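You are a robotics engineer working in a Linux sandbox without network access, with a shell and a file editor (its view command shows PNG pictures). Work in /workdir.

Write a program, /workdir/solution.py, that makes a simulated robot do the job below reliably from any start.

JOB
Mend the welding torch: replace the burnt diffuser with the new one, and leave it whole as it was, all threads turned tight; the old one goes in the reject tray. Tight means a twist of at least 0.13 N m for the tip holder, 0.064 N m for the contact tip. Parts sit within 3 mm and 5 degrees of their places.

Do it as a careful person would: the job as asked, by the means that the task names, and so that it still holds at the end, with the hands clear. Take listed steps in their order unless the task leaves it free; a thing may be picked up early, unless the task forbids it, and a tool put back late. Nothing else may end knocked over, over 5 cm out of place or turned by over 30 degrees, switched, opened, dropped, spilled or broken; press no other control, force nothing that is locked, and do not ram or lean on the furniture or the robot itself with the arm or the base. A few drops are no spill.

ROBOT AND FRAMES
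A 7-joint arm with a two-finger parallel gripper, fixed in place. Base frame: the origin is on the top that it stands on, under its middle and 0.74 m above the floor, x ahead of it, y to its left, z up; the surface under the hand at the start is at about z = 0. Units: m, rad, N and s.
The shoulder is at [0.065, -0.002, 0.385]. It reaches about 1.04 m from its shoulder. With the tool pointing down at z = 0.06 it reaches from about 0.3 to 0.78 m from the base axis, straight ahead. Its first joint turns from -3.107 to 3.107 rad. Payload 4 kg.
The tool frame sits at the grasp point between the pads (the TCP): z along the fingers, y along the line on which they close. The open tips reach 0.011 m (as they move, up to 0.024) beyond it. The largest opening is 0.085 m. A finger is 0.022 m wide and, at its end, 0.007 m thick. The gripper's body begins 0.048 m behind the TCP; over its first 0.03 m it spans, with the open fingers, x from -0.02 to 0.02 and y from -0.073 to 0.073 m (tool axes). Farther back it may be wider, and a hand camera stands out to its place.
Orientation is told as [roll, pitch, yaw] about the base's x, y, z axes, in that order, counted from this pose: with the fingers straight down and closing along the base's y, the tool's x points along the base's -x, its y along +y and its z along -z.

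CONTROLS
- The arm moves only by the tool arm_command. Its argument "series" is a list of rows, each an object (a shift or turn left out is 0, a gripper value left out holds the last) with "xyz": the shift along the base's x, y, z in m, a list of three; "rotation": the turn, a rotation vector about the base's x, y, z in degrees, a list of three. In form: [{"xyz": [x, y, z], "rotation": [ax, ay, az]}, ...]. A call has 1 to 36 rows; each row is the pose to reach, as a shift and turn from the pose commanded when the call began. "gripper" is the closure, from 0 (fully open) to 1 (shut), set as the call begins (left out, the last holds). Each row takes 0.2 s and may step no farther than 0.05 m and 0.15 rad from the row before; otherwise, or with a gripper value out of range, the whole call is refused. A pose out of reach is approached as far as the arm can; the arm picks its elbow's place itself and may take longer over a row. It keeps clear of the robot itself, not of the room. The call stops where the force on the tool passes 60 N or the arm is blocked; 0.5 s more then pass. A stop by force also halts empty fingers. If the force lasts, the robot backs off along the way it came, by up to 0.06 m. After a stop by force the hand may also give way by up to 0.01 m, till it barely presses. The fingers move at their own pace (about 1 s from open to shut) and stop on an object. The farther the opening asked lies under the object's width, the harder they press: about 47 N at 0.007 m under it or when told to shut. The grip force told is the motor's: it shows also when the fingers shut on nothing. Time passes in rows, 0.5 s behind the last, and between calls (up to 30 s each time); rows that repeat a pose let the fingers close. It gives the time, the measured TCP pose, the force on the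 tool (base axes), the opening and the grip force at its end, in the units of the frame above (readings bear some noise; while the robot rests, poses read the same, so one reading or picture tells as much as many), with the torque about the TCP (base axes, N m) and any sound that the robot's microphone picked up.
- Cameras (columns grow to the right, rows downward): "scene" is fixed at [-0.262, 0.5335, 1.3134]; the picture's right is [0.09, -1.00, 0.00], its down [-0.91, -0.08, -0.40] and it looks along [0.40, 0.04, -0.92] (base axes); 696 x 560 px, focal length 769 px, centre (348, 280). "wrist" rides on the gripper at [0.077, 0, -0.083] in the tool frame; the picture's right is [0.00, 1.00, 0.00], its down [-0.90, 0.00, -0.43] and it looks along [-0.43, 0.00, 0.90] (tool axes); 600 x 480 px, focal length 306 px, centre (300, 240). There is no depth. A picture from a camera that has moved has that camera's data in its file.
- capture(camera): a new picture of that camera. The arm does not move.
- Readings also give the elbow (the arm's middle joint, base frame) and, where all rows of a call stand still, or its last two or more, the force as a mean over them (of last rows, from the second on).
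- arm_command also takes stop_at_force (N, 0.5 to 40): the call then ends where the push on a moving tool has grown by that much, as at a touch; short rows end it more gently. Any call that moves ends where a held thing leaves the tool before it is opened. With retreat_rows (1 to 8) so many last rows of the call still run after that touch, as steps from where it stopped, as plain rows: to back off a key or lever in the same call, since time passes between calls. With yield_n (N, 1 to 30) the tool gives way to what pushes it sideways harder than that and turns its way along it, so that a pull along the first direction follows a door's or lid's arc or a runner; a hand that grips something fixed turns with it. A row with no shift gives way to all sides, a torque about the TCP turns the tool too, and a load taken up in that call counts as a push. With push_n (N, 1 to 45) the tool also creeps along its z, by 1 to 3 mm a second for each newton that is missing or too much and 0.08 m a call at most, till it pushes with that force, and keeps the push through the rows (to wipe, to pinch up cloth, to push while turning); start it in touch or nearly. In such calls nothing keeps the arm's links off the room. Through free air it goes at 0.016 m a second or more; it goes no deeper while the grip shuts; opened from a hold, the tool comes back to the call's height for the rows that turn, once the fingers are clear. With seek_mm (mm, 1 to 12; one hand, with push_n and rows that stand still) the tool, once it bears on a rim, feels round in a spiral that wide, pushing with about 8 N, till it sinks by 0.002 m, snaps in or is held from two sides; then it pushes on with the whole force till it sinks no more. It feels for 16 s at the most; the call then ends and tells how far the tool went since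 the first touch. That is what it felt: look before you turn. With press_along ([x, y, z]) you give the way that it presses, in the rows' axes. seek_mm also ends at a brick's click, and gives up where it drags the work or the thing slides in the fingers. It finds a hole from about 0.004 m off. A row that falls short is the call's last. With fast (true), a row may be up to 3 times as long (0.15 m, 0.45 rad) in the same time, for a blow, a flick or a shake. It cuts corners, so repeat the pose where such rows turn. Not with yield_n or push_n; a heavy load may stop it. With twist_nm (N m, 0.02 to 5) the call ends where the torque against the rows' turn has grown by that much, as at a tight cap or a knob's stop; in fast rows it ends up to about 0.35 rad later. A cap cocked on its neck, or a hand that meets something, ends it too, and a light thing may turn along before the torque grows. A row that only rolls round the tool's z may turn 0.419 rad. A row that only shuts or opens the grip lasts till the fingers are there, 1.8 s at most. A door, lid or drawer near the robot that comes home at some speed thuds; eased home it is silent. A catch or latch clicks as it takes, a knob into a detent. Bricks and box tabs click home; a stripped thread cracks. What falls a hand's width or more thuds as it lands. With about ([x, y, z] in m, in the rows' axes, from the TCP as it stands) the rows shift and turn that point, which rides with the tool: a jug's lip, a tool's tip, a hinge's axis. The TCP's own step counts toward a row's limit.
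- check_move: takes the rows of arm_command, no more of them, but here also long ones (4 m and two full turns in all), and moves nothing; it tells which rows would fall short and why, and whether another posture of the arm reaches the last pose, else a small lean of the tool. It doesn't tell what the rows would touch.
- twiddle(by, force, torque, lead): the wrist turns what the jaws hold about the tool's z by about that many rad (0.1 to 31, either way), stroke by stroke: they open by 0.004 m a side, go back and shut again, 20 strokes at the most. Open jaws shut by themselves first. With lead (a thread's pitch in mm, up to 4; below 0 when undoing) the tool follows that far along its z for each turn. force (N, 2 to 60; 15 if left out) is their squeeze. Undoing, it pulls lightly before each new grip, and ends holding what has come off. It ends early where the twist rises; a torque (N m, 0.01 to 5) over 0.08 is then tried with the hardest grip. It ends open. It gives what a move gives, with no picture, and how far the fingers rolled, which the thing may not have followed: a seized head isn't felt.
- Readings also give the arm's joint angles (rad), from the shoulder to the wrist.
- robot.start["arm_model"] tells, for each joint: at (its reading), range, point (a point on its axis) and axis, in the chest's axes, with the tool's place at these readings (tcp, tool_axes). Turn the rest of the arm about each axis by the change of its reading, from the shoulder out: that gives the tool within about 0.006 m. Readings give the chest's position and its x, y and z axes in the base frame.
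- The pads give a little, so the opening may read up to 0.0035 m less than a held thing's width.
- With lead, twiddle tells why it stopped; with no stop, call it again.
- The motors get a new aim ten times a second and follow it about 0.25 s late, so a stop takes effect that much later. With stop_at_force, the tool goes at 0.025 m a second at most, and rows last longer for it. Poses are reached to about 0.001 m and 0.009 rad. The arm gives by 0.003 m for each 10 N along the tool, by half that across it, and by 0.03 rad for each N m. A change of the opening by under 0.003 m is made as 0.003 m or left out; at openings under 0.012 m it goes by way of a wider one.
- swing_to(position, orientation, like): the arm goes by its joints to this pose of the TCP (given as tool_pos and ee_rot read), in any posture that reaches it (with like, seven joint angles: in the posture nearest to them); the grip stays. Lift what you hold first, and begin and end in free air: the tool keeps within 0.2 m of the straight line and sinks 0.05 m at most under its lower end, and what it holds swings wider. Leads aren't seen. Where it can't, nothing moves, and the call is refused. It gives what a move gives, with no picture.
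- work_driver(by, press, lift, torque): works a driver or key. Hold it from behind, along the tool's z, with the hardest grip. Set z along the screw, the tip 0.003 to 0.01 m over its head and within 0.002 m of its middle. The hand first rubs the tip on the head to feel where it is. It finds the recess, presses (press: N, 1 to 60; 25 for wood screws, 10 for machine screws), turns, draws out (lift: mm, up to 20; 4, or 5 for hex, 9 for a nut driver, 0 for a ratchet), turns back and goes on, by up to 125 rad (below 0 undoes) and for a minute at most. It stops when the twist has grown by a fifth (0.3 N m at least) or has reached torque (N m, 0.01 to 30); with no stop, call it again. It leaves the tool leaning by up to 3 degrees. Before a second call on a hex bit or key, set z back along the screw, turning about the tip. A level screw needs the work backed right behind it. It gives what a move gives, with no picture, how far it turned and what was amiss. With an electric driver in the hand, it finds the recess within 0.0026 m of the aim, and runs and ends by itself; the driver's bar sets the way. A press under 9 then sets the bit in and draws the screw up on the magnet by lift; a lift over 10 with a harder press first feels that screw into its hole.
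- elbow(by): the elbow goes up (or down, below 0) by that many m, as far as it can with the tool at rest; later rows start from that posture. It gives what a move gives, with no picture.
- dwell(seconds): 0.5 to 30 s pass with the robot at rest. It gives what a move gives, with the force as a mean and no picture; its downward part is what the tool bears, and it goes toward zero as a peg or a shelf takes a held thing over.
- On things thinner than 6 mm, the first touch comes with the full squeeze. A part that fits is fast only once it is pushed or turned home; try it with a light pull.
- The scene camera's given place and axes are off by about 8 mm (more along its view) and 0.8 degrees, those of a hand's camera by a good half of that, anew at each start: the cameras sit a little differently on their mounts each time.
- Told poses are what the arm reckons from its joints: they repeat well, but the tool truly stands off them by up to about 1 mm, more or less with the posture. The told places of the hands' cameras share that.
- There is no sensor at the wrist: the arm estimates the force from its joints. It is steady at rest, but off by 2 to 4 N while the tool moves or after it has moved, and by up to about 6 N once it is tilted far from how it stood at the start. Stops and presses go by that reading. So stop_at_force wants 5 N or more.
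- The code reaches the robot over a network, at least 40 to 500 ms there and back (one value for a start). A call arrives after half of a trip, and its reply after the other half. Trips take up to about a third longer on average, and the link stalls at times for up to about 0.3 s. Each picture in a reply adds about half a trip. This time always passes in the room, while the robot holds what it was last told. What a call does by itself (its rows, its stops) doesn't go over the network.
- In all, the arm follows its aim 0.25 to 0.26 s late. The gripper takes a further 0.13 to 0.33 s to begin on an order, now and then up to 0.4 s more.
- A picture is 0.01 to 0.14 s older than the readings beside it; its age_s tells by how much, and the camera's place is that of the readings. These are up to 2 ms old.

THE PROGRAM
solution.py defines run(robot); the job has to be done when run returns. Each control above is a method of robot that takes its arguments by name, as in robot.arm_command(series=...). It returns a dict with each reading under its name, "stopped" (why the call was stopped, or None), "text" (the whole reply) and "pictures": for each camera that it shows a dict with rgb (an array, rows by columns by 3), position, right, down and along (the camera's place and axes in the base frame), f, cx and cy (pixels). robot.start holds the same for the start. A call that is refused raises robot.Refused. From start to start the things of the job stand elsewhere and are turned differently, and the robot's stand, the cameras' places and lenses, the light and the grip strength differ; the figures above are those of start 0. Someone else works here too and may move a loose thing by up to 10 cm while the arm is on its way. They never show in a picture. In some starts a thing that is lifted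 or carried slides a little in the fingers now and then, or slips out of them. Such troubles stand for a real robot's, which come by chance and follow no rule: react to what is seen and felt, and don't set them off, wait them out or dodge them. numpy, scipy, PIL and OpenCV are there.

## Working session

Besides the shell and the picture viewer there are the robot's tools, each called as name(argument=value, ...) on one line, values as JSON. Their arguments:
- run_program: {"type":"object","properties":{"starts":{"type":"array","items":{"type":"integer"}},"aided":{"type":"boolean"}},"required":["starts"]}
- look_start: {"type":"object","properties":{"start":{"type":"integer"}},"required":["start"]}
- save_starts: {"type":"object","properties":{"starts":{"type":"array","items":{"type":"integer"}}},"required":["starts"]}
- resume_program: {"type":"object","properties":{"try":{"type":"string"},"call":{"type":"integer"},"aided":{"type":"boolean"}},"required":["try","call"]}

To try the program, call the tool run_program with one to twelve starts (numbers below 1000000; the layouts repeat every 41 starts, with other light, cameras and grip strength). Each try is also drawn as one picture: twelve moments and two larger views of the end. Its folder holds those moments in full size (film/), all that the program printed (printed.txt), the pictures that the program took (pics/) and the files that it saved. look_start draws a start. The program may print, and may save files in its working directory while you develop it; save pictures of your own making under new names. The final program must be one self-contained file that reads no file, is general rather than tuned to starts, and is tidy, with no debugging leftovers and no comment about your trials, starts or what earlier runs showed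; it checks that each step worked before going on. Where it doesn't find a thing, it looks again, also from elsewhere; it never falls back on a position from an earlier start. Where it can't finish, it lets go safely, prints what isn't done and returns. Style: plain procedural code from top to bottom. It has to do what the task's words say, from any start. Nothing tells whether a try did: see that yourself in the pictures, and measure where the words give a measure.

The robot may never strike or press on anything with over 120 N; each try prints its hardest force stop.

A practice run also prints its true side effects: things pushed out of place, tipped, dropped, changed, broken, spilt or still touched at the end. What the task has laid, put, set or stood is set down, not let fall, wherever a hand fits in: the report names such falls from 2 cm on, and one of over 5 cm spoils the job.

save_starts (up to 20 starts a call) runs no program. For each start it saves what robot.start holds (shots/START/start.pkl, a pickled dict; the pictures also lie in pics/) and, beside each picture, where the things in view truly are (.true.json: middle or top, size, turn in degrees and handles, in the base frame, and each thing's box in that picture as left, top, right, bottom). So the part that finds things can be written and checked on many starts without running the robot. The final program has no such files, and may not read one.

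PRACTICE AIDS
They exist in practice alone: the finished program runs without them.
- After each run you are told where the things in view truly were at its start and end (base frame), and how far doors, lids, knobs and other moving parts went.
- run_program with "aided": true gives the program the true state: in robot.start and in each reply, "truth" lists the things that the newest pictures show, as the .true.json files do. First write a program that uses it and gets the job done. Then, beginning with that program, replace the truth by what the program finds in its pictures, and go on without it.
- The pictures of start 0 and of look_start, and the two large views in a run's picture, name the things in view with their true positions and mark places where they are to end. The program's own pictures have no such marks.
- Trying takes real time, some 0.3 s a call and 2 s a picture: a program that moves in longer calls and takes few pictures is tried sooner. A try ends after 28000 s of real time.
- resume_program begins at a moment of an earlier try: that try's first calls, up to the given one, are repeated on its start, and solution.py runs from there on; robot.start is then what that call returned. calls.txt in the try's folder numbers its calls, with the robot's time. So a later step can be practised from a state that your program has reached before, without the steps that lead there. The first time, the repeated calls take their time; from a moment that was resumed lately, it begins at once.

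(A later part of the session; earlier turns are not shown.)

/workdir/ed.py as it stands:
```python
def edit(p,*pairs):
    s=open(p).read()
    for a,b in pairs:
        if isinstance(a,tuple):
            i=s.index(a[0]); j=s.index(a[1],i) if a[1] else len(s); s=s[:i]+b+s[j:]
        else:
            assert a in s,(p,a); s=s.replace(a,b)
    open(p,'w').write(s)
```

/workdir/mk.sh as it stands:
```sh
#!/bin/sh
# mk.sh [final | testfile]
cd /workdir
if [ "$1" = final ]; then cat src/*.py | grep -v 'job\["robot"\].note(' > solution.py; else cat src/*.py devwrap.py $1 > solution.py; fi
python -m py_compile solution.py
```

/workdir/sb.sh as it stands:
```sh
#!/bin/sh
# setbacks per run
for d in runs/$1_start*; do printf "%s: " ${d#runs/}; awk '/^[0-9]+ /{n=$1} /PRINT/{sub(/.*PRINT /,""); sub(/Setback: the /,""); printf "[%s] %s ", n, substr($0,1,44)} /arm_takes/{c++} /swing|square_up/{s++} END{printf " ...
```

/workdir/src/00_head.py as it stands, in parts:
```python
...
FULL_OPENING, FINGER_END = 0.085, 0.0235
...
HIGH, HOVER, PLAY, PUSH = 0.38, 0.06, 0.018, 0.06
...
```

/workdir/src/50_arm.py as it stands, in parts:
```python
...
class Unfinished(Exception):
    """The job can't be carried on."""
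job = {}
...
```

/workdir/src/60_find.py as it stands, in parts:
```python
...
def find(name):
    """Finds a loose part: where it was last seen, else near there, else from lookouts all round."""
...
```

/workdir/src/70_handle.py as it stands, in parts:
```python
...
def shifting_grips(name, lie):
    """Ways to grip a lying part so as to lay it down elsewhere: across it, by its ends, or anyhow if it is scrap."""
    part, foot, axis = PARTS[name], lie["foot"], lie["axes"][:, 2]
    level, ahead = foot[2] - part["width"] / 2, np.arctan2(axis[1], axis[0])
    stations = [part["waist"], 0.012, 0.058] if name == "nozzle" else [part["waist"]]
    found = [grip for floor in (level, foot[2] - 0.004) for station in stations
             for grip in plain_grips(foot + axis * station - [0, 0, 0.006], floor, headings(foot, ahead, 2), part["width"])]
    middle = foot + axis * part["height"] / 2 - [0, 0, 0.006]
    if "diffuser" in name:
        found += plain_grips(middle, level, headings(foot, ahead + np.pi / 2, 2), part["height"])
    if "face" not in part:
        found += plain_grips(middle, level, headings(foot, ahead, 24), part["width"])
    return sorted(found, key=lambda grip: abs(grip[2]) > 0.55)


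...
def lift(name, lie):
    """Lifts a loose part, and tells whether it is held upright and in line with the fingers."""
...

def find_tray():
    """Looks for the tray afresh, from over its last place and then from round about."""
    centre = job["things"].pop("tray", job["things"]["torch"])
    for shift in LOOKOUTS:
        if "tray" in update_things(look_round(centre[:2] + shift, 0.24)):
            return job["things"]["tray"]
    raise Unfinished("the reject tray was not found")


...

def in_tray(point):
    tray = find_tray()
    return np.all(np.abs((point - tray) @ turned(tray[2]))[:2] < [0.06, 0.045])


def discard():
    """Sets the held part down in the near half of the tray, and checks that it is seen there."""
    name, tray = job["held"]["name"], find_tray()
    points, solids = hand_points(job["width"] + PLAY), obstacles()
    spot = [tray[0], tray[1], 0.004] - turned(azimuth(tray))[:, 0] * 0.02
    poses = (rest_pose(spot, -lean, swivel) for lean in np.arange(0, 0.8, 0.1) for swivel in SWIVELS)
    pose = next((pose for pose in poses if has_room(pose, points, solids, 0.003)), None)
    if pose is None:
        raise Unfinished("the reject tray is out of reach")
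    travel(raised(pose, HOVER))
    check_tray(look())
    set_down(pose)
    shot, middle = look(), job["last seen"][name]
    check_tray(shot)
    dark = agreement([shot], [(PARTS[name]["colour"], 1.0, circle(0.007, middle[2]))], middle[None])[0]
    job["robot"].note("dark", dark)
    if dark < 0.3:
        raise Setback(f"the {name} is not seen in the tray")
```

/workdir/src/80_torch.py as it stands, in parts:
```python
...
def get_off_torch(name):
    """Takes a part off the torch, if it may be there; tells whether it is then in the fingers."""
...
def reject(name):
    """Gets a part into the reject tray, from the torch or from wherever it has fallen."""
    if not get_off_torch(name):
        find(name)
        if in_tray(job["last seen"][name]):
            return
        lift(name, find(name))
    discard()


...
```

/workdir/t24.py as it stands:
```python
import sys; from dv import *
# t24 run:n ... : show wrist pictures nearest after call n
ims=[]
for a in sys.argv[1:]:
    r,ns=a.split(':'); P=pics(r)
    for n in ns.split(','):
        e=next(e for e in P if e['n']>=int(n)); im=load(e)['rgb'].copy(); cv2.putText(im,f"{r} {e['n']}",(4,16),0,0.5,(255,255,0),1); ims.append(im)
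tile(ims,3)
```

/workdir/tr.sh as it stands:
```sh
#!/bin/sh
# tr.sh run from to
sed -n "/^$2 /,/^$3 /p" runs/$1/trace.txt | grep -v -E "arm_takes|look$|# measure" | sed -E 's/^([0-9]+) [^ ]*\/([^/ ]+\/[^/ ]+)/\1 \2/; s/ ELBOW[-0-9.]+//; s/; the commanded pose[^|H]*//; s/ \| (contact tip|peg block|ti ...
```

```bash
cd /workdir && python - <<'E'
from ed import edit
edit('src/70_handle.py',('''    if "diffuser" in name:
        found +=''','''    if part["height"] + PLAY < FULL_OPENING:
        found +='''),
 ('''def in_tray(point):
    tray = find_tray()
''','''def in_tray(point):
    tray = job["things"]["tray"]
'''),
 ('''            return job["things"]["tray"]
    raise Unfinished("the reject tray was not found")''','''            return
    raise Unfinished("the reject tray was not found")'''),
 ('name, tray = job["held"]["name"], find_tray()','name, tray = job["held"]["name"], job["things"]["tray"]'))
edit('src/80_torch.py',('''    if not get_off_torch(name):
        find(name)
        if in_tray(job["last seen"][name]):
            return
        lift(name, find(name))
    discard()''','''    find_tray()
    if not get_off_torch(name):
        lie = find(name)
        if in_tray(job["last seen"][name]):
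            return
        lift(name, lie)
    discard()'''))
E
./mk.sh
```

```text
(no output)
```

run_program(starts=[41,42,43,44,45,46,47,48,49,50,51,52], aided=true)

```text
start 41: the program ran to its end; ended at 834 s after 231 calls; force stops 0; side effects: none; picture: runs/039_start41/film.png
truly, at the start (base frame, m): new diffuser middle [0.245, 0.546, 0.019], turned 117.0 degrees; contact tip middle [0.28, 0.52, 0.161], turned -90.0 degrees; torch nozzle middle [0.28, 0.52, 0.133], turned -90.0 degrees; scrap top [0.27, 0.77, 0.004], turned -90.0 degrees
truly, at the end (base frame, m): contact tip middle [0.28, 0.52, 0.16], turned -101.0 degrees; torch nozzle middle [0.28, 0.52, 0.133], turned -91.0 degrees; burnt diffuser middle [0.266, 0.753, 0.013], turned -87.0 degrees; scrap top [0.27, 0.771, 0.004], turned -90.0 degrees; torch leaflet middle [0.507, 0.41, 0.133], turned -97.0 degrees; peg block middle [0.22, 0.35, 0.01], turned -90.0 degrees; tip block middle [0.32, 0.31, 0.007], turned -90.0 degrees; reject tray middle [0.27, 0.771, 0.015], turned -90.0 degrees
[231] The torch is mended, and the burnt diffuser is in the reject tray.

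start 42: the program ran to its end; ended at 782 s after 211 calls; force stops 0; side effects: none; picture: runs/039_start42/film.png
truly, at the start (base frame, m): new diffuser middle [0.445, 0.254, 0.009], turned -137.0 degrees; contact tip middle [0.37, 0.17, 0.161], turned -180.0 degrees; torch nozzle middle [0.37, 0.17, 0.133], turned 180.0 degrees; scrap top [0.62, 0.18, 0.004], turned 180.0 degrees; peg block middle [0.2, 0.23, 0.01], turned 180.0 degrees
truly, at the end (base frame, m): contact tip middle [0.37, 0.17, 0.16], turned -139.0 degrees; torch nozzle middle [0.37, 0.17, 0.133], turned 179.0 degrees; burnt diffuser middle [0.602, 0.174, 0.013], turned -178.0 degrees; scrap top [0.62, 0.18, 0.004], turned -180.0 degrees; torch leaflet middle [0.35, -0.096, 0.133], turned 165.0 degrees; peg block middle [0.2, 0.23, 0.01], turned 180.0 degrees; tip block middle [0.16, 0.13, 0.007], turned 180.0 degrees; reject tray middle [0.62, 0.18, 0.015], turned -180.0 degrees
[211] The torch is mended, and the burnt diffuser is in the reject tray.

start 43: the program ran to its end; ended at 764 s after 208 calls; force stops 0; side effects: none; picture: runs/039_start43/film.png
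truly, at the start (base frame, m): new diffuser middle [0.474, 0.162, 0.009], turned -159.0 degrees; contact tip middle [0.52, 0.07, 0.161], turned -180.0 degrees; torch nozzle middle [0.52, 0.07, 0.133], turned 180.0 degrees; scrap top [0.77, 0.08, 0.004], turned 180.0 degrees
truly, at the end (base frame, m): contact tip middle [0.52, 0.07, 0.16], turned 136.0 degrees; torch nozzle middle [0.52, 0.07, 0.133], turned 178.0 degrees; burnt diffuser middle [0.749, 0.078, 0.013], turned 177.0 degrees; scrap top [0.771, 0.08, 0.004], turned -180.0 degrees; torch leaflet middle [0.609, -0.139, 0.133], turned 166.0 degrees; peg block middle [0.35, 0.13, 0.01], turned 180.0 degrees; tip block middle [0.31, 0.03, 0.007], turned 180.0 degrees; reject tray middle [0.771, 0.08, 0.015], turned -180.0 degrees
[208] The torch is mended, and the burnt diffuser is in the reject tray.

start 44: the program ran to its end; ended at 931 s after 305 calls; force stops 0; side effects: none; picture: runs/039_start44/film.png
truly, at the start (base frame, m): new diffuser middle [0.402, 0.148, 0.009], turned 143.0 degrees; contact tip middle [0.47, 0.07, 0.161], turned -180.0 degrees; torch nozzle middle [0.47, 0.07, 0.133], turned 180.0 degrees; scrap top [0.72, 0.08, 0.004], turned 180.0 degrees; torch leaflet middle [0.572, -0.182, 0.133], turned -176.0 degrees; tip block middle [0.26, 0.03, 0.007], turned 180.0 degrees
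truly, at the end (base frame, m): contact tip middle [0.47, 0.07, 0.16], turned -100.0 degrees; torch nozzle middle [0.47, 0.07, 0.133], turned 176.0 degrees; burnt diffuser middle [0.701, 0.077, 0.013], turned 174.0 degrees; scrap top [0.721, 0.08, 0.004], turned -180.0 degrees; torch leaflet middle [0.572, -0.182, 0.133], turned -176.0 degrees; peg block middle [0.3, 0.13, 0.01], turned -180.0 degrees; tip block middle [0.26, 0.03, 0.007], turned 180.0 degrees; reject tray middle [0.721, 0.08, 0.015], turned -180.0 degrees
[305] The torch is mended, and the burnt diffuser is in the reject tray.

start 45: the program ran to its end; ended at 903 s after 244 calls; force stops 0; side effects: none; picture: runs/039_start45/film.png
truly, at the start (base frame, m): new diffuser middle [0.625, 0.104, 0.009], turned -105.0 degrees; contact tip middle [0.52, 0.22, 0.161], turned -180.0 degrees; torch nozzle middle [0.52, 0.22, 0.133], turned 180.0 degrees; scrap top [0.77, 0.23, 0.004], turned 180.0 degrees; torch leaflet middle [0.441, -0.058, 0.133], turned -169.0 degrees; tip block middle [0.31, 0.18, 0.007], turned 180.0 degrees; peg block middle [0.35, 0.28, 0.01], turned 180.0 degrees
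truly, at the end (base frame, m): contact tip middle [0.52, 0.22, 0.16], turned 159.0 degrees; torch nozzle middle [0.52, 0.22, 0.133], turned -135.0 degrees; burnt diffuser middle [0.751, 0.224, 0.013], turned 174.0 degrees; scrap top [0.771, 0.23, 0.004], turned -180.0 degrees; peg block middle [0.35, 0.28, 0.01], turned 180.0 degrees; torch leaflet middle [0.441, -0.058, 0.133], turned -169.0 degrees; tip block middle [0.31, 0.18, 0.007], turned 180.0 degrees; reject tray middle [0.771, 0.23, 0.015], turned -180.0 degrees
[244] The torch is mended, and the burnt diffuser is in the reject tray.

start 46: the program ran to its end; ended at 786 s after 210 calls; force stops 0; side effects: none; picture: runs/039_start46/film.png
truly, at the start (base frame, m): new diffuser middle [0.642, 0.044, 0.009], turned 164.0 degrees; contact tip middle [0.52, 0.12, 0.161], turned -180.0 degrees; torch nozzle middle [0.52, 0.12, 0.133], turned 180.0 degrees; scrap top [0.77, 0.13, 0.004], turned 180.0 degrees; peg block middle [0.35, 0.18, 0.01], turned 180.0 degrees; tip block middle [0.31, 0.08, 0.007], turned 180.0 degrees; torch leaflet middle [0.529, -0.128, 0.133], turned -172.0 degrees
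truly, at the end (base frame, m): contact tip middle [0.52, 0.12, 0.16], turned 73.0 degrees; torch nozzle middle [0.52, 0.12, 0.133], turned 180.0 degrees; burnt diffuser middle [0.749, 0.128, 0.013], turned 175.0 degrees; scrap top [0.772, 0.13, 0.004], turned -180.0 degrees; torch leaflet middle [0.529, -0.128, 0.133], turned -172.0 degrees; peg block middle [0.35, 0.18, 0.01], turned 180.0 degrees; tip block middle [0.31, 0.08, 0.007], turned 180.0 degrees; reject tray middle [0.772, 0.13, 0.015], turned -180.0 degrees
[210] The torch is mended, and the burnt diffuser is in the reject tray.

start 47: the program ran to its end; ended at 775 s after 208 calls; force stops 0; side effects: none; picture: runs/039_start47/film.png
truly, at the start (base frame, m): new diffuser middle [0.431, 0.334, 0.009], turned 176.0 degrees; tip holder middle [0.37, 0.12, 0.14], turned -180.0 degrees; contact tip middle [0.37, 0.12, 0.161], turned -180.0 degrees; torch nozzle middle [0.37, 0.12, 0.133], turned 180.0 degrees; scrap top [0.62, 0.13, 0.004], turned 180.0 degrees; torch leaflet middle [0.498, -0.128, 0.133], turned -176.0 degrees; reject tray middle [0.62, 0.13, 0.015], turned 180.0 degrees; peg block middle [0.2, 0.18, 0.01], turned 180.0 degrees
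truly, at the end (base frame, m): contact tip middle [0.37, 0.12, 0.16], turned 93.0 degrees; torch nozzle middle [0.37, 0.12, 0.133], turned -179.0 degrees; burnt diffuser middle [0.599, 0.125, 0.013], turned 173.0 degrees; scrap top [0.621, 0.13, 0.004], turned -180.0 degrees; peg block middle [0.2, 0.18, 0.01], turned 180.0 degrees; torch leaflet middle [0.498, -0.128, 0.133], turned -176.0 degrees; tip block middle [0.16, 0.08, 0.007], turned 180.0 degrees; reject tray middle [0.621, 0.13, 0.015], turned -180.0 degrees
[208] The torch is mended, and the burnt diffuser is in the reject tray.

start 48: the program ran to its end; ended at 879 s after 245 calls; force stops 0; side effects: none; picture: runs/039_start48/film.png
truly, at the start (base frame, m): new diffuser middle [0.439, 0.15, 0.009], turned -63.0 degrees; contact tip middle [0.52, 0.17, 0.161], turned -180.0 degrees; torch nozzle middle [0.52, 0.17, 0.133], turned 180.0 degrees; scrap top [0.77, 0.18, 0.004], turned 180.0 degrees; peg block middle [0.35, 0.23, 0.01], turned 180.0 degrees; tip block middle [0.31, 0.13, 0.007], turned 180.0 degrees
truly, at the end (base frame, m): contact tip middle [0.52, 0.17, 0.16], turned -149.0 degrees; torch nozzle middle [0.52, 0.17, 0.133], turned 177.0 degrees; burnt diffuser middle [0.751, 0.175, 0.013], turned 177.0 degrees; scrap top [0.771, 0.18, 0.004], turned -180.0 degrees; torch leaflet middle [0.523, -0.094, 0.133], turned 176.0 degrees; peg block middle [0.35, 0.23, 0.01], turned 180.0 degrees; tip block middle [0.31, 0.13, 0.007], turned 180.0 degrees; reject tray middle [0.771, 0.18, 0.015], turned -180.0 degrees
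[245] The torch is mended, and the burnt diffuser is in the reject tray.

start 49: the program ran to its end; ended at 956 s after 322 calls; force stops 0; side effects: none; picture: runs/039_start49/film.png
truly, at the start (base frame, m): new diffuser middle [0.619, 0.288, 0.009], turned -97.0 degrees; contact tip middle [0.52, 0.12, 0.161], turned -180.0 degrees; torch nozzle middle [0.52, 0.12, 0.133], turned 180.0 degrees; scrap top [0.77, 0.13, 0.004], turned 180.0 degrees; peg block middle [0.35, 0.18, 0.01], turned 180.0 degrees
truly, at the end (base frame, m): contact tip middle [0.52, 0.12, 0.16], turned -154.0 degrees; torch nozzle middle [0.52, 0.12, 0.133], turned 179.0 degrees; burnt diffuser middle [0.75, 0.126, 0.013], turned 175.0 degrees; scrap top [0.772, 0.13, 0.004], turned 180.0 degrees; torch leaflet middle [0.613, -0.08, 0.133], turned 169.0 degrees; peg block middle [0.35, 0.18, 0.01], turned 180.0 degrees; tip block middle [0.31, 0.08, 0.007], turned 180.0 degrees; reject tray middle [0.772, 0.13, 0.015], turned 180.0 degrees
[322] The torch is mended, and the burnt diffuser is in the reject tray.

start 50: the program ran to its end; ended at 779 s after 208 calls; force stops 0; side effects: none; picture: runs/039_start50/film.png
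truly, at the start (base frame, m): new diffuser middle [0.499, 0.031, 0.009], turned 60.0 degrees; contact tip middle [0.47, 0.12, 0.161], turned -180.0 degrees; torch nozzle middle [0.47, 0.12, 0.133], turned 180.0 degrees; scrap top [0.72, 0.13, 0.004], turned 180.0 degrees
truly, at the end (base frame, m): contact tip middle [0.47, 0.12, 0.16], turned 146.0 degrees; torch nozzle middle [0.47, 0.12, 0.133], turned 180.0 degrees; burnt diffuser middle [0.701, 0.125, 0.013], turned 175.0 degrees; scrap top [0.721, 0.13, 0.004], turned 180.0 degrees; torch leaflet middle [0.439, -0.105, 0.133], turned 177.0 degrees; peg block middle [0.3, 0.18, 0.01], turned 180.0 degrees; tip block middle [0.26, 0.08, 0.007], turned 180.0 degrees; reject tray middle [0.721, 0.13, 0.015], turned 180.0 degrees
[208] The torch is mended, and the burnt diffuser is in the reject tray.

start 51: the program ran to its end; ended at 972 s after 294 calls; force stops 0; side effects: none; picture: runs/039_start51/film.png
truly, at the start (base frame, m): new diffuser middle [0.343, 0.269, 0.009], turned -78.0 degrees; contact tip middle [0.28, 0.42, 0.161], turned -90.0 degrees; torch nozzle middle [0.28, 0.42, 0.133], turned -90.0 degrees; scrap top [0.27, 0.67, 0.004], turned -90.0 degrees; torch leaflet middle [0.543, 0.343, 0.133], turned -85.0 degrees; tip block middle [0.32, 0.21, 0.007], turned -90.0 degrees; peg block middle [0.22, 0.25, 0.01], turned -90.0 degrees
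truly, at the end (base frame, m): contact tip middle [0.28, 0.42, 0.16], turned -106.0 degrees; torch nozzle middle [0.28, 0.42, 0.133], turned -147.0 degrees; burnt diffuser middle [0.264, 0.651, 0.013], turned -79.0 degrees; scrap top [0.27, 0.672, 0.004], turned -90.0 degrees; peg block middle [0.22, 0.25, 0.01], turned -90.0 degrees; torch leaflet middle [0.543, 0.343, 0.133], turned -85.0 degrees; tip block middle [0.32, 0.21, 0.007], turned -90.0 degrees; reject tray middle [0.27, 0.672, 0.015], turned -90.0 degrees
[294] The torch is mended, and the burnt diffuser is in the reject tray.

start 52: the program ran to its end; ended at 800 s after 209 calls; force stops 0; side effects: none; picture: runs/039_start52/film.png
truly, at the start (base frame, m): new diffuser middle [0.242, 0.281, 0.009], turned 142.0 degrees; tip holder middle [0.37, 0.12, 0.14], turned -180.0 degrees; contact tip middle [0.37, 0.12, 0.161], turned -180.0 degrees; torch nozzle middle [0.37, 0.12, 0.133], turned 180.0 degrees; scrap top [0.62, 0.13, 0.004], turned 180.0 degrees; torch leaflet middle [0.378, -0.104, 0.133], turned 179.0 degrees; reject tray middle [0.62, 0.13, 0.015], turned 180.0 degrees
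truly, at the end (base frame, m): contact tip middle [0.37, 0.12, 0.16], turned 138.0 degrees; torch nozzle middle [0.37, 0.12, 0.133], turned 180.0 degrees; burnt diffuser middle [0.601, 0.125, 0.013], turned 173.0 degrees; scrap top [0.621, 0.13, 0.004], turned -180.0 degrees; torch leaflet middle [0.378, -0.104, 0.133], turned 179.0 degrees; peg block middle [0.2, 0.18, 0.01], turned 180.0 degrees; tip block middle [0.16, 0.08, 0.007], turned 180.0 degrees; reject tray middle [0.621, 0.13, 0.015], turned -180.0 degrees
[209] The torch is mended, and the burnt diffuser is in the reject tray.
```

```bash
cd /workdir; ./sb.sh 039 600; cat > t34.py <<'E'
import sys,glob,re
# final truth of hidden parts, last seen in traces; torque evidence
for d in sorted(sum((glob.glob(f'runs/{a}_start*') for a in sys.argv[1:]),[])):
    t=open(d+'/trace.txt').read()
    def last(n):
        m=re.findall(r'\| '+n+r' (\[[^]]*\]) y(-?\d+) t(\w+)',t); return m[-1][0]+' t'+m[-1][2] if m else None
    tw=[l for l in t.split('\n') if 'twiddle' in l and 'STOP' in l]
    print(d[5:],'diff',last('new diffuser'),'hold',last('tip holder'),'ring',last('insulating ring'),re.findall(r'# nip (.*)',t)[-1:], 'snap' in t, [re.search(r'STOP (.{30})',l).group(1) for l in tw[1:]][:0], 'crack' in t)
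E
python t34.py 039; grep -E "twiddle.*STOP" runs/039_start41/trace.txt | cut -c1-330
```

```text
039_start41: [231] The torch is mended, and the burnt diffuser   {checks 26 squares 0}
039_start42: [211] The torch is mended, and the burnt diffuser   {checks 21 squares 0}
039_start43: [208] The torch is mended, and the burnt diffuser   {checks 21 squares 0}
039_start44: [137] tip holder slipped out of the fingers. [305] The torch is mended, and the burnt diffuser   {checks 46 squares 0}
039_start45: [107] fingers missed the new diffuser. [244] The torch is mended, and the burnt diffuser   {checks 31 squares 0}
039_start46: [210] The torch is mended, and the burnt diffuser   {checks 21 squares 0}
039_start47: [208] The torch is mended, and the burnt diffuser   {checks 21 squares 0}
039_start48: [184] nozzle slipped out of the fingers. [245] The torch is mended, and the burnt diffuser   {checks 28 squares 0}
039_start49: [32] nozzle slipped out of the fingers. [69] tip holder slipped out of the fingers. [164] tip holder slipped out of the fingers. [322] The torch is mended, and the burnt diffuser   {checks 45 squares 0}
039_start50: [208] The torch is mended, and the burnt diffuser   {checks 21 squares 0}
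039_start51: [32] nozzle slipped out of the fingers. [294] The torch is mended, and the burnt diffuser   {checks 52 squares 0}
039_start52: [209] The torch is mended, and the burnt diffuser   {checks 21 squares 0}
039_start41 diff [0.159,0.582,0.009] t0 hold [0.28,0.52,0.14] t0 ring [0.28,0.52,0.108] t0 ['[-0.18, -0.12, 0.2]'] True [] False
039_start42 diff [0.445,0.254,0.009] t0 hold [0.37,0.17,0.14] t0 ring [0.37,0.17,0.108] t0 ['[0.21, 0.22, -0.06]'] True [] False
039_start43 diff [0.474,0.162,0.009] t0 hold [0.52,0.07,0.14] t0 ring [0.52,0.07,0.108] t0 ['[0.12, 0.2, 0.13]'] True [] False
039_start44 diff [0.402,0.147,0.009] t0 hold [0.47,0.07,0.14] t0 ring [0.47,0.07,0.108] t0 ['[-0.49, -0.04, 0.08]'] True [] False
039_start45 diff [0.703,0.067,0.009] t0 hold [0.52,0.22,0.14] t0 ring [0.52,0.221,0.108] t0 ['[0.25, -0.4, 0.11]'] True [] False
039_start46 diff [0.642,0.045,0.009] t0 hold [0.52,0.12,0.14] t0 ring [0.52,0.12,0.108] t0 ['[-0.06, -0.04, 0.06]'] True [] False
039_start47 diff [0.43,0.335,0.009] t0 hold [0.37,0.12,0.14] t0 ring [0.37,0.12,0.108] t0 ['[0.09, -0.33, 0.14]'] True [] False
039_start48 diff [0.439,0.15,0.009] t0 hold [0.52,0.17,0.14] t0 ring [0.52,0.17,0.108] t0 ['[0.23, -0.32, 0.22]'] True [] False
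039_start49 diff [0.62,0.288,0.009] t0 hold [0.52,0.12,0.14] t0 ring [0.521,0.12,0.108] t0 ['[0.14, 0.07, 0.12]'] True [] False
039_start50 diff [0.499,0.031,0.009] t0 hold [0.47,0.12,0.14] t0 ring [0.47,0.12,0.108] t0 ['[0.1, -0.09, 0.11]'] True [] False
039_start51 diff [0.342,0.27,0.009] t0 hold [0.28,0.42,0.14] t0 ring [0.28,0.42,0.108] t0 ['[-0.02, -0.08, -0.02]'] True [] False
039_start52 diff [0.242,0.281,0.009] t0 hold [0.37,0.12,0.14] t0 ring [0.37,0.12,0.108] t0 ['[0.11, 0.05, 0.32]'] True [] False
55 put_aside/get_off_torch/unscrew_holder/twiddle t327 p[0.2797,0.5194,0.1706] r[0.0,-0.0,1.39] w0.0167 g47 F[-0.0,-1.0,-0.0] ELBOW-0.16 rolled -3.491 STOP it has come off its thread and is still held | contact tip [0.28,0.52,0.173] y110 t0
175 screw_on/twiddle t732 p[0.2795,0.5206,0.1576] r[0.0,-0.01,-2.26] w0.0265 g0 F[-2.0,-1.0,1.0] rolled 0.192 STOP the twist at the wrist rose to the torque asked for | tip holder [0.28,0.52,0.14] y-100 t0 | contact tip [0.28,0.52,0.16] y-100 t0
183 tighten/<genexpr>/twiddle t754 p[0.2799,0.5212,0.1792] r[-0.0,-0.0,-2.08] w0.0184 g0 F[-1.0,-3.0,1.0] ELBOW-0.04 rolled 0.035 STOP the twist at the wrist rose to the torque asked for | tip holder [0.28,0.52,0.14] y-100 t0 | contact tip [0.28,0.52,0.16] y-99 t0
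```

run_program(starts=[53,54,55,56,57,58,59,60,61,63,64,65], aided=true)

```text
start 53: the program ran to its end; ended at 1563 s after 789 calls; force stops 0; side effects: none; picture: runs/040_start53/film.png
truly, at the start (base frame, m): new diffuser middle [0.531, 0.094, 0.019], turned 111.0 degrees; contact tip middle [0.52, 0.12, 0.161], turned -180.0 degrees; torch nozzle middle [0.52, 0.12, 0.133], turned 180.0 degrees; scrap top [0.77, 0.13, 0.004], turned 180.0 degrees; torch leaflet middle [0.469, -0.082, 0.133], turned 175.0 degrees
truly, at the end (base frame, m): insulating ring middle [0.52, 0.12, 0.109], turned -180.0 degrees; new diffuser middle [0.536, 0.124, 0.019], turned 104.0 degrees; tip holder middle [0.44, 0.26, 0.011], turned -176.0 degrees; contact tip middle [0.44, 0.26, 0.032], turned -176.0 degrees; torch nozzle middle [0.58, 0.24, 0.043], turned -170.0 degrees; burnt diffuser middle [0.751, 0.126, 0.013], turned 175.0 degrees; scrap top [0.771, 0.13, 0.004], turned -180.0 degrees; torch leaflet middle [0.324, -0.112, 0.141], turned 112.0 degrees
[789] Stopped: the arm keeps running into something. Not done: fit the new diffuser; screw the tip holder on tight; tighten the contact tip; push the nozzle on.

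start 54: the program ran to its end; ended at 773 s after 209 calls; force stops 0; side effects: none; picture: runs/040_start54/film.png
truly, at the start (base frame, m): new diffuser middle [0.477, 0.235, 0.009], turned 84.0 degrees; contact tip middle [0.52, 0.17, 0.161], turned -180.0 degrees; torch nozzle middle [0.52, 0.17, 0.133], turned 180.0 degrees; scrap top [0.77, 0.18, 0.004], turned 180.0 degrees; torch leaflet middle [0.576, -0.038, 0.133], turned -170.0 degrees
truly, at the end (base frame, m): contact tip middle [0.52, 0.17, 0.16], turned 149.0 degrees; torch nozzle middle [0.52, 0.17, 0.133], turned -136.0 degrees; burnt diffuser middle [0.751, 0.176, 0.013], turned 175.0 degrees; scrap top [0.771, 0.18, 0.004], turned -180.0 degrees; torch leaflet middle [0.576, -0.038, 0.133], turned -170.0 degrees; peg block middle [0.35, 0.23, 0.01], turned 180.0 degrees; tip block middle [0.31, 0.13, 0.007], turned 180.0 degrees; reject tray middle [0.771, 0.18, 0.015], turned -180.0 degrees
[209] The torch is mended, and the burnt diffuser is in the reject tray.

start 55: the program ran to its end; ended at 788 s after 209 calls; force stops 0; side effects: none; picture: runs/040_start55/film.png
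truly, at the start (base frame, m): new diffuser middle [0.342, 0.331, 0.009], turned 91.0 degrees; contact tip middle [0.47, 0.22, 0.161], turned -180.0 degrees; torch nozzle middle [0.47, 0.22, 0.133], turned 180.0 degrees; scrap top [0.72, 0.23, 0.004], turned 180.0 degrees; torch leaflet middle [0.466, -0.058, 0.133], turned 166.0 degrees
truly, at the end (base frame, m): contact tip middle [0.47, 0.22, 0.16], turned 160.0 degrees; torch nozzle middle [0.47, 0.22, 0.133], turned -180.0 degrees; burnt diffuser middle [0.702, 0.223, 0.013], turned 171.0 degrees; scrap top [0.72, 0.23, 0.004], turned -180.0 degrees; peg block middle [0.3, 0.28, 0.01], turned 180.0 degrees; torch leaflet middle [0.466, -0.058, 0.133], turned 166.0 degrees; tip block middle [0.26, 0.18, 0.007], turned 180.0 degrees; reject tray middle [0.72, 0.23, 0.015], turned -180.0 degrees
[209] The torch is mended, and the burnt diffuser is in the reject tray.

start 56: the program ran to its end; ended at 843 s after 211 calls; force stops 0; side effects: none; picture: runs/040_start56/film.png
truly, at the start (base frame, m): new diffuser middle [0.374, 0.234, 0.009], turned -72.0 degrees; tip holder middle [0.42, 0.17, 0.14], turned -180.0 degrees; contact tip middle [0.42, 0.17, 0.161], turned -180.0 degrees; torch nozzle middle [0.42, 0.17, 0.133], turned 180.0 degrees; scrap top [0.67, 0.18, 0.004], turned 180.0 degrees; torch leaflet middle [0.397, -0.036, 0.133], turned 177.0 degrees
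truly, at the end (base frame, m): contact tip middle [0.42, 0.17, 0.16], turned 158.0 degrees; torch nozzle middle [0.42, 0.17, 0.133], turned -176.0 degrees; burnt diffuser middle [0.651, 0.175, 0.013], turned 171.0 degrees; scrap top [0.671, 0.18, 0.004], turned 180.0 degrees; torch leaflet middle [0.397, -0.036, 0.133], turned 177.0 degrees; peg block middle [0.25, 0.23, 0.01], turned 180.0 degrees; tip block middle [0.21, 0.13, 0.007], turned 180.0 degrees; reject tray middle [0.671, 0.18, 0.015], turned 180.0 degrees
[211] The torch is mended, and the burnt diffuser is in the reject tray.

start 57: the program ran to its end; ended at 934 s after 315 calls; force stops 0; side effects: none; picture: runs/040_start57/film.png
truly, at the start (base frame, m): new diffuser middle [0.432, 0.148, 0.009], turned -64.0 degrees; contact tip middle [0.52, 0.12, 0.161], turned -180.0 degrees; torch nozzle middle [0.52, 0.12, 0.133], turned 180.0 degrees; scrap top [0.77, 0.13, 0.004], turned 180.0 degrees
truly, at the end (base frame, m): contact tip middle [0.52, 0.12, 0.16], turned -152.0 degrees; torch nozzle middle [0.52, 0.12, 0.133], turned 180.0 degrees; burnt diffuser middle [0.751, 0.125, 0.013], turned 175.0 degrees; scrap top [0.771, 0.13, 0.004], turned -180.0 degrees; peg block middle [0.35, 0.18, 0.01], turned 180.0 degrees; torch leaflet middle [0.478, -0.159, 0.133], turned -168.0 degrees; tip block middle [0.31, 0.08, 0.007], turned 180.0 degrees; reject tray middle [0.771, 0.13, 0.015], turned -180.0 degrees
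[315] The torch is mended, and the burnt diffuser is in the reject tray.

start 58: the program ran to its end; ended at 910 s after 212 calls; force stops 0; side effects: none; picture: runs/040_start58/film.png
truly, at the start (base frame, m): new diffuser middle [0.34, 0.226, 0.009], turned -30.0 degrees; contact tip middle [0.47, 0.22, 0.161], turned -180.0 degrees; torch nozzle middle [0.47, 0.22, 0.133], turned 180.0 degrees; scrap top [0.72, 0.23, 0.004], turned 180.0 degrees; torch leaflet middle [0.595, 0.014, 0.133], turned -170.0 degrees; tip block middle [0.26, 0.18, 0.007], turned 180.0 degrees; peg block middle [0.3, 0.28, 0.01], turned 180.0 degrees; reject tray middle [0.72, 0.23, 0.015], turned 180.0 degrees
truly, at the end (base frame, m): contact tip middle [0.47, 0.22, 0.16], turned 40.0 degrees; torch nozzle middle [0.47, 0.22, 0.133], turned 180.0 degrees; burnt diffuser middle [0.702, 0.222, 0.013], turned 171.0 degrees; scrap top [0.72, 0.23, 0.004], turned -180.0 degrees; torch leaflet middle [0.595, 0.014, 0.133], turned -170.0 degrees; peg block middle [0.3, 0.28, 0.01], turned 180.0 degrees; tip block middle [0.26, 0.18, 0.007], turned 180.0 degrees; reject tray middle [0.72, 0.23, 0.015], turned -180.0 degrees
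[212] The torch is mended, and the burnt diffuser is in the reject tray.

start 59: the program ran to its end; ended at 788 s after 207 calls; force stops 0; side effects: none; picture: runs/040_start59/film.png
truly, at the start (base frame, m): new diffuser middle [0.558, 0.145, 0.009], turned -116.0 degrees; tip holder middle [0.47, 0.22, 0.14], turned -180.0 degrees; contact tip middle [0.47, 0.22, 0.161], turned -180.0 degrees; torch nozzle middle [0.47, 0.22, 0.133], turned 180.0 degrees; scrap top [0.72, 0.23, 0.004], turned 180.0 degrees; torch leaflet middle [0.527, -0.065, 0.133], turned 167.0 degrees
truly, at the end (base frame, m): contact tip middle [0.47, 0.22, 0.16], turned 160.0 degrees; torch nozzle middle [0.47, 0.22, 0.133], turned 180.0 degrees; burnt diffuser middle [0.701, 0.224, 0.013], turned 171.0 degrees; scrap top [0.721, 0.23, 0.004], turned 180.0 degrees; peg block middle [0.3, 0.28, 0.01], turned 180.0 degrees; torch leaflet middle [0.527, -0.065, 0.133], turned 167.0 degrees; tip block middle [0.26, 0.18, 0.007], turned 180.0 degrees; reject tray middle [0.721, 0.23, 0.015], turned 180.0 degrees
[207] The torch is mended, and the burnt diffuser is in the reject tray.

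start 60: the program ran to its end; ended at 775 s after 210 calls; force stops 0; side effects: none; picture: runs/040_start60/film.png
truly, at the start (base frame, m): new diffuser middle [0.424, -0.023, 0.009], turned -5.0 degrees; contact tip middle [0.42, 0.07, 0.161], turned -180.0 degrees; torch nozzle middle [0.42, 0.07, 0.133], turned 180.0 degrees; scrap top [0.67, 0.08, 0.004], turned 180.0 degrees; peg block middle [0.25, 0.13, 0.01], turned 180.0 degrees
truly, at the end (base frame, m): contact tip middle [0.42, 0.07, 0.16], turned -158.0 degrees; torch nozzle middle [0.42, 0.07, 0.133], turned 178.0 degrees; burnt diffuser middle [0.651, 0.078, 0.013], turned 176.0 degrees; scrap top [0.67, 0.08, 0.004], turned 180.0 degrees; peg block middle [0.25, 0.13, 0.01], turned 180.0 degrees; tip block middle [0.21, 0.03, 0.007], turned 180.0 degrees; reject tray middle [0.67, 0.08, 0.015], turned 180.0 degrees; torch leaflet middle [0.543, -0.244, 0.133], turned -176.0 degrees
[210] The torch is mended, and the burnt diffuser is in the reject tray.

start 61: the program ran to its end; ended at 961 s after 293 calls; force stops 0; side effects: none; picture: runs/040_start61/film.png
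truly, at the start (base frame, m): new diffuser middle [0.315, 0.394, 0.009], turned -136.0 degrees; contact tip middle [0.37, 0.27, 0.161], turned -180.0 degrees; torch nozzle middle [0.37, 0.27, 0.133], turned 180.0 degrees; scrap top [0.62, 0.28, 0.004], turned 180.0 degrees; peg block middle [0.2, 0.33, 0.01], turned 180.0 degrees; tip block middle [0.16, 0.23, 0.007], turned 180.0 degrees
truly, at the end (base frame, m): contact tip middle [0.37, 0.27, 0.16], turned 12.0 degrees; torch nozzle middle [0.37, 0.27, 0.133], turned 179.0 degrees; burnt diffuser middle [0.602, 0.271, 0.013], turned 164.0 degrees; scrap top [0.622, 0.281, 0.004], turned -180.0 degrees; torch leaflet middle [0.42, 0.056, 0.133], turned 176.0 degrees; peg block middle [0.2, 0.33, 0.01], turned 180.0 degrees; tip block middle [0.16, 0.23, 0.007], turned 180.0 degrees; reject tray middle [0.622, 0.281, 0.015], turned -180.0 degrees
[293] The torch is mended, and the burnt diffuser is in the reject tray.

start 63: the program ran to its end; ended at 783 s after 207 calls; force stops 0; side effects: none; picture: runs/040_start63/film.png
truly, at the start (base frame, m): new diffuser middle [0.434, 0.379, 0.009], turned 35.0 degrees; contact tip middle [0.42, 0.22, 0.161], turned -180.0 degrees; torch nozzle middle [0.42, 0.22, 0.133], turned 180.0 degrees; scrap top [0.67, 0.23, 0.004], turned 180.0 degrees; peg block middle [0.25, 0.28, 0.01], turned 180.0 degrees
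truly, at the end (base frame, m): contact tip middle [0.42, 0.22, 0.16], turned 162.0 degrees; torch nozzle middle [0.42, 0.22, 0.133], turned -180.0 degrees; burnt diffuser middle [0.651, 0.224, 0.013], turned 169.0 degrees; scrap top [0.672, 0.231, 0.004], turned -180.0 degrees; torch leaflet middle [0.471, 0.016, 0.133], turned -175.0 degrees; peg block middle [0.25, 0.28, 0.01], turned 180.0 degrees; tip block middle [0.21, 0.18, 0.007], turned 180.0 degrees; reject tray middle [0.672, 0.231, 0.015], turned -180.0 degrees
[207] The torch is mended, and the burnt diffuser is in the reject tray.

start 64: the program ran to its end; ended at 915 s after 260 calls; force stops 0; side effects: none; picture: runs/040_start64/film.png
truly, at the start (base frame, m): new diffuser middle [0.32, 0.25, 0.009], turned 1.0 degrees; contact tip middle [0.42, 0.12, 0.161], turned -180.0 degrees; torch nozzle middle [0.42, 0.12, 0.133], turned 180.0 degrees; scrap top [0.67, 0.13, 0.004], turned 180.0 degrees; peg block middle [0.25, 0.18, 0.01], turned 180.0 degrees; reject tray middle [0.67, 0.13, 0.015], turned 180.0 degrees
truly, at the end (base frame, m): contact tip middle [0.42, 0.12, 0.16], turned -91.0 degrees; torch nozzle middle [0.42, 0.12, 0.133], turned -178.0 degrees; burnt diffuser middle [0.651, 0.126, 0.013], turned 174.0 degrees; scrap top [0.671, 0.13, 0.004], turned -180.0 degrees; torch leaflet middle [0.537, -0.087, 0.133], turned 176.0 degrees; peg block middle [0.25, 0.18, 0.01], turned 180.0 degrees; tip block middle [0.21, 0.08, 0.007], turned 180.0 degrees; reject tray middle [0.671, 0.13, 0.015], turned -180.0 degrees
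[260] The torch is mended, and the burnt diffuser is in the reject tray.

start 65: the program ran to its end; ended at 801 s after 209 calls; force stops 0; side effects: none; picture: runs/040_start65/film.png
truly, at the start (base frame, m): new diffuser middle [0.289, 0.374, 0.009], turned -105.0 degrees; contact tip middle [0.28, 0.52, 0.161], turned -90.0 degrees; torch nozzle middle [0.28, 0.52, 0.133], turned -90.0 degrees; scrap top [0.27, 0.77, 0.004], turned -90.0 degrees; peg block middle [0.22, 0.35, 0.01], turned -90.0 degrees
truly, at the end (base frame, m): contact tip middle [0.28, 0.52, 0.16], turned -100.0 degrees; torch nozzle middle [0.28, 0.52, 0.133], turned -91.0 degrees; burnt diffuser middle [0.265, 0.751, 0.013], turned -85.0 degrees; scrap top [0.271, 0.771, 0.004], turned -90.0 degrees; torch leaflet middle [0.553, 0.538, 0.133], turned -107.0 degrees; peg block middle [0.22, 0.35, 0.01], turned -90.0 degrees; tip block middle [0.32, 0.31, 0.007], turned -90.0 degrees; reject tray middle [0.271, 0.771, 0.015], turned -90.0 degrees
[209] The torch is mended, and the burnt diffuser is in the reject tray.
```

```bash
cd /workdir; ./sb.sh 040 600
```

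```text
040_start53: [109] fingers missed the new diffuser. [149] arm did not get through (it fell short). [315] arm did not get through (stopped in row 19:  [479] arm did not get through (stopped in row 25:  [568] fingers missed the new diffuser. [637] arm did not get through (it fell short). [711] arm did not get through (stopped in row 7: t [789] Stopped: the arm keeps running into somethin  {checks 221 squares 0}
040_start54: [209] The torch is mended, and the burnt diffuser   {checks 21 squares 0}
040_start55: [209] The torch is mended, and the burnt diffuser   {checks 21 squares 0}
040_start56: [211] The torch is mended, and the burnt diffuser   {checks 21 squares 0}
040_start57: [61] tip holder slipped out of the fingers. [207] tip holder slipped out of the fingers. [315] The torch is mended, and the burnt diffuser   {checks 48 squares 0}
040_start58: [212] The torch is mended, and the burnt diffuser   {checks 21 squares 0}
040_start59: [207] The torch is mended, and the burnt diffuser   {checks 21 squares 0}
040_start60: [210] The torch is mended, and the burnt diffuser   {checks 21 squares 0}
040_start61: [134] tip holder slipped out of the fingers. [293] The torch is mended, and the burnt diffuser   {checks 42 squares 0}
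040_start63: [207] The torch is mended, and the burnt diffuser   {checks 21 squares 0}
040_start64: [64] tip holder slipped out of the fingers. [260] The torch is mended, and the burnt diffuser   {checks 32 squares 0}
040_start65: [209] The torch is mended, and the burnt diffuser   {checks 21 squares 0}
```

```bash
cd /workdir && ./tr.sh 040_start53 92 152 | cut -c1-210; python t24.py 040_start53:100,114,117,120,124,127
```

```text
93 look_round/travel t409 p[0.5309,0.094,0.1849] r[-0,-0,1.94] w0.0375 g0 F[-0,-0,1]
96 look_round/travel t414 p[0.5306,0.0943,0.2049] r[0,0,-2.94] w0.0375 g0 F[-1,-0,-0]
99 look_round/travel t419 p[0.5315,0.0938,0.1845] r[0,-0,-1.54] w0.0375 g0 F[0,-1,-0]
   # standing? new diffuser face [0.5311 0.0941 0.0278] 0.0003 3
   # grip [ 0.5275  0.0834  0.0385 -1.8972  0.5   ] 0.02 0.5 0.038
102 lift/set_fingers t421 p[0.5315,0.0939,0.1846] r[0,-0,-1.54] w0.0375 g0 F[0,-1,-0]
103 lift/travel t428 p[0.5227,0.0693,0.1765] r[-0,0,2.12] w0.0375 g0 F[-1,1,1]
104 lift/travel t432 p[0.5177,0.0556,0.0913] r[0,-0.5,1.25] w0.0375 g0 F[1,0,-0]
106 pick_up/lift t433 p[0.5213,0.0655,0.0735] r[0,-0.5,1.25] w0.0375 g0 F[-1,0,-0] | new diffuser [0.536,0.124,0.019] y104 t0
107 lift/lower t437 p[0.5269,0.0821,0.0414] r[-0,-0.49,1.24] w0.0375 g0 F[0,-1,1] STOP stopped in row 15: the force on the tool changed by as much as was asked| torch leaflet [0.468,-0.096,0
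108 lift/lower t438 p[0.5272,0.0835,0.0384] r[0,-0.49,1.24] w0.0375 g0 F[1,0,2]
109 close_on/set_fingers t440 p[0.5269,0.0836,0.039] r[-0,-0.5,1.25] w0.0137 g0 F[1,-0,1]
   # PRINT Setback: the fingers missed the new diffuser.
110 back_off/set_fingers t442 p[0.5269,0.0837,0.039] r[-0,-0.5,1.25] w0.0216 g0 F[1,-1,0]
111 back_off t444 p[0.516,0.0515,0.1006] r[0,-0.5,1.24] w0.0216 g0 F[-1,1,-0]
113 look_round/travel t448 p[0.5308,0.0937,0.1851] r[-0,0,1.94] w0.0216 g0 F[1,-1,-1]
116 look_round/travel t453 p[0.5311,0.0943,0.2055] r[0,0,-2.94] w0.0216 g0 F[1,1,-2]
119 look_round/travel t458 p[0.5317,0.0941,0.1849] r[-0,0,-1.55] w0.0216 g0 F[-1,-1,2]
   # lying? new diffuser [0.5383 0.1329 2.711 ] 0.2548 0.005 [0.25, 0.25, 0.25, 0.25, 0.25, 0.25]
122 look_round/travel t461 p[0.5312,0.0942,0.3003] r[0,0,-1.55] w0.0216 g0 F[1,0,1]
125 look_round/travel t466 p[0.5311,0.094,0.2999] r[-0,0,-2.94] w0.0216 g0 F[-1,0,-0]
128 look_round/travel t470 p[0.5314,0.0946,0.3001] r[-0,-0,1.94] w0.0216 g0 F[1,-1,0]
   # spots [[0.423, -0.002, 0], [0.731, -0.19, 0], [0.587, -0.262, 0], [0.567, 0.278, 0]]
131 look_round/travel t475 p[0.4229,-0.0021,0.1449] r[0,0,1.74] w0.0216 g0 F[0,1,-1]
134 look_round/travel t479 p[0.4227,-0.0018,0.1247] r[0,-0,3.13] w0.0216 g0 F[1,-1,1]
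137 look_round/travel t484 p[0.4228,-0.002,0.1247] r[0,-0,-1.74] w0.0216 g0 F[0,-0,-0]
   # lying? new diffuser [ 0.3893 -0.0388  2.7672] 0.5096 0.005 [0.5, 0.5, 0.51, 0.51, 0.49, 0.49]
140 look_round/travel t490 p[0.731,-0.1903,0.1251] r[0,0.01,-2.02] w0.0216 g0 F[1,-1,1]
143 look_round/travel t494 p[0.7309,-0.1902,0.1247] r[-0,-0,2.87] w0.0216 g0 F[-1,1,0]
146 look_round/travel t499 p[0.7314,-0.1896,0.1254] r[0.01,0,1.46] w0.0216 g0 F[0,1,0]
   # lying? new diffuser [ 0.6904 -0.2009  1.1639] 0.3497 0.01 [0.34, 0.35, 0.28, 0.28, 0.35, 0.35]
149 look_round/travel t503 p[0.5927,-0.2543,0.1336] r[0,0,1.28] w0.0213 g0 F[7,11,12]
   # PRINT Setback: the arm did not get through (it fell short).
150 back_off/set_fingers t505 p[0.5925,-0.2527,0.1338] r[0.01,0.01,1.27] w0.0291 g0 F[1,2,0]
151 back_off t507 p[0.5864,-0.2548,0.1903] r[-0,0.01,1.28] w0.0297 g0 F[-0,8,-4]
152 grip_on_torch/set_fingers t509 p[0.5865,-0.255,0.1905] r[-0,0.01,1.28] w0.0384 g0 F[-1,2,-1]
```

View /workdir/v/a.png

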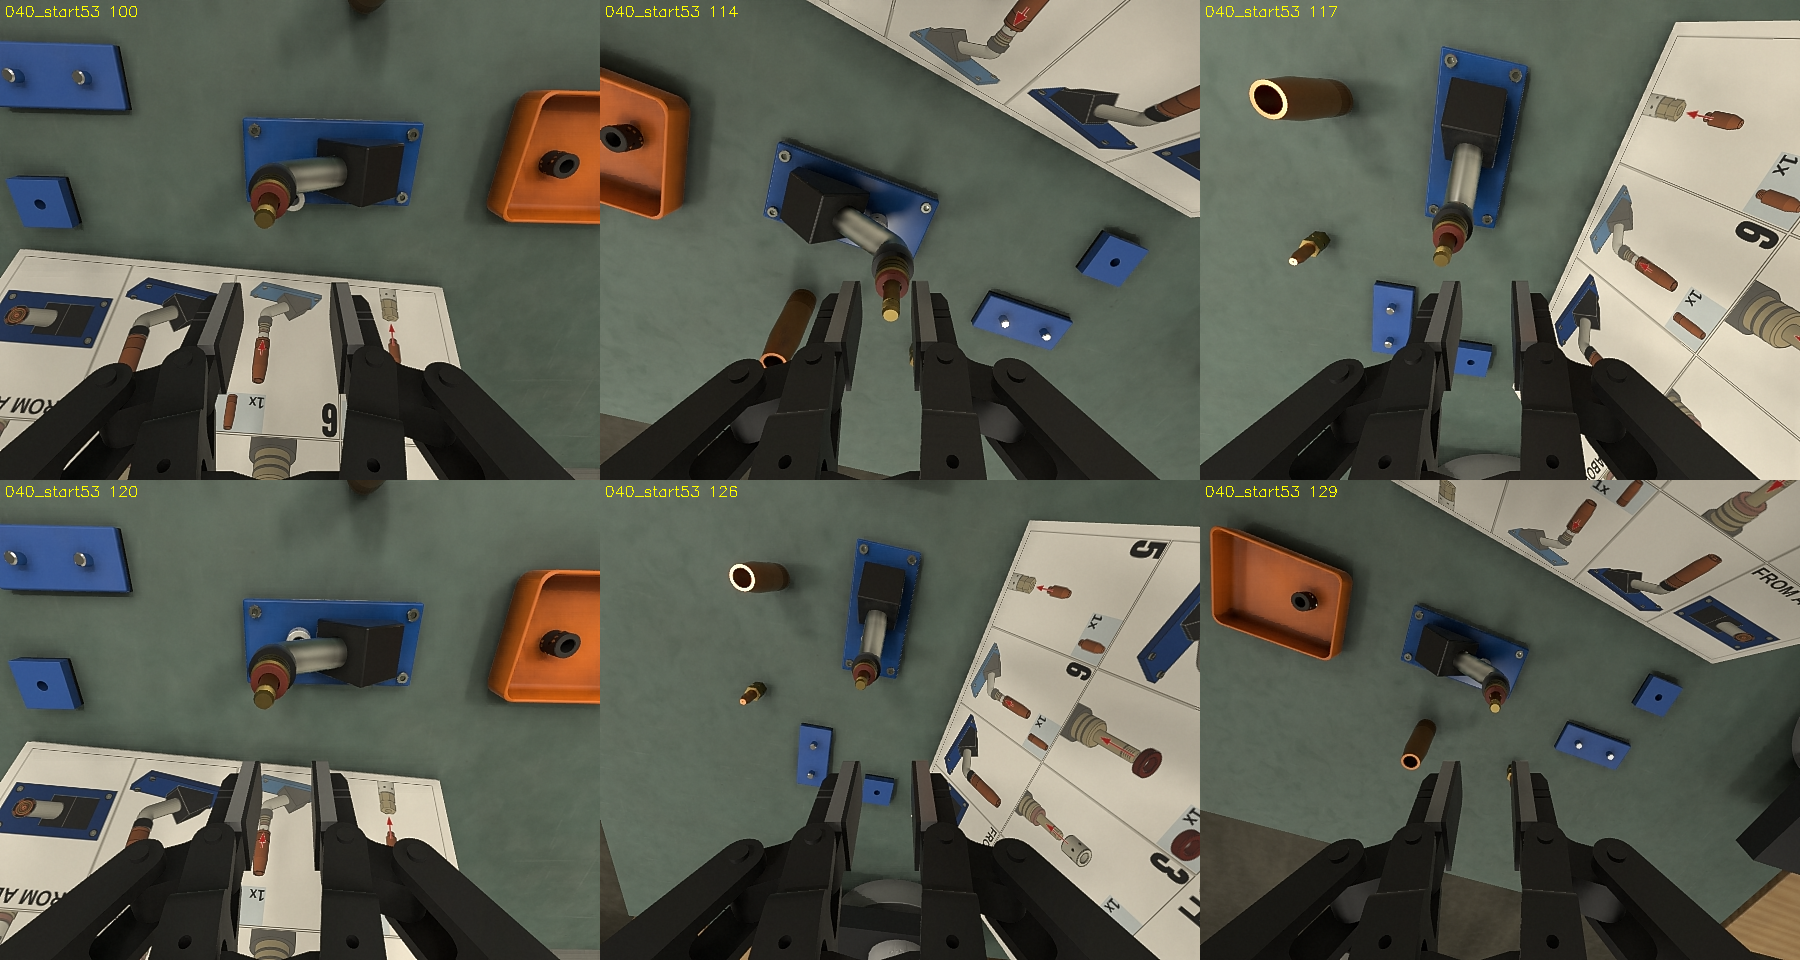

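```bash
cd /workdir && grep "# things" runs/040_start53/trace.txt | cut -c1-900; for d in runs/03[4579]_start* runs/040_start*; do grep "# things" $d/trace.txt | head -1 | python -c "
import sys; l=sys.stdin.read(); m=[n for n in ('tray','peg block','tip block','leaflet') if n not in l]
if m: print('$d',m)"; done; python t24.py 040_start53:3,5,7,11,15,17; grep -E "^[0-9]+ survey.*look" runs/040_start53/trace.txt | cut -c1-60 | head -12
```

```text
   # things {'torch': array([0.51972703, 0.11959621, 0.00066667]), 'tray': array([ 0.76860582,  0.12877803, -3.12159265]), 'peg block': array([ 0.34962287,  0.18030454, -3.13992599]), 'tip block': array([ 0.31226239,  0.078709  , -3.14330983]), 'leaflet': array([ 0.1188937 , -0.15354268, -0.77678705])} [(array([ 1.139727  , -0.03040379]), array([ 0.9090648 , -0.41665476])), (array([ 1.02972698, -0.2704038 ]), array([ 0.48564283, -0.87415733]))]
4 survey/calibrate/look
6 survey/calibrate/look
8 survey/calibrate/look
10 survey/calibrate/look
12 survey/calibrate/look
14 survey/calibrate/look
16 survey/calibrate/look
17 survey/find/examine/look_round/<genexpr>/arm_takes
18 survey/find/examine/look_round/travel t38 p[0.5319,0.0996
19 survey/find/examine/look_round/look
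20 survey/find/examine/look_round/<genexpr>/arm_takes
21 survey/find/examine/look_round/travel t43 p[0.52,0.1193,0
```

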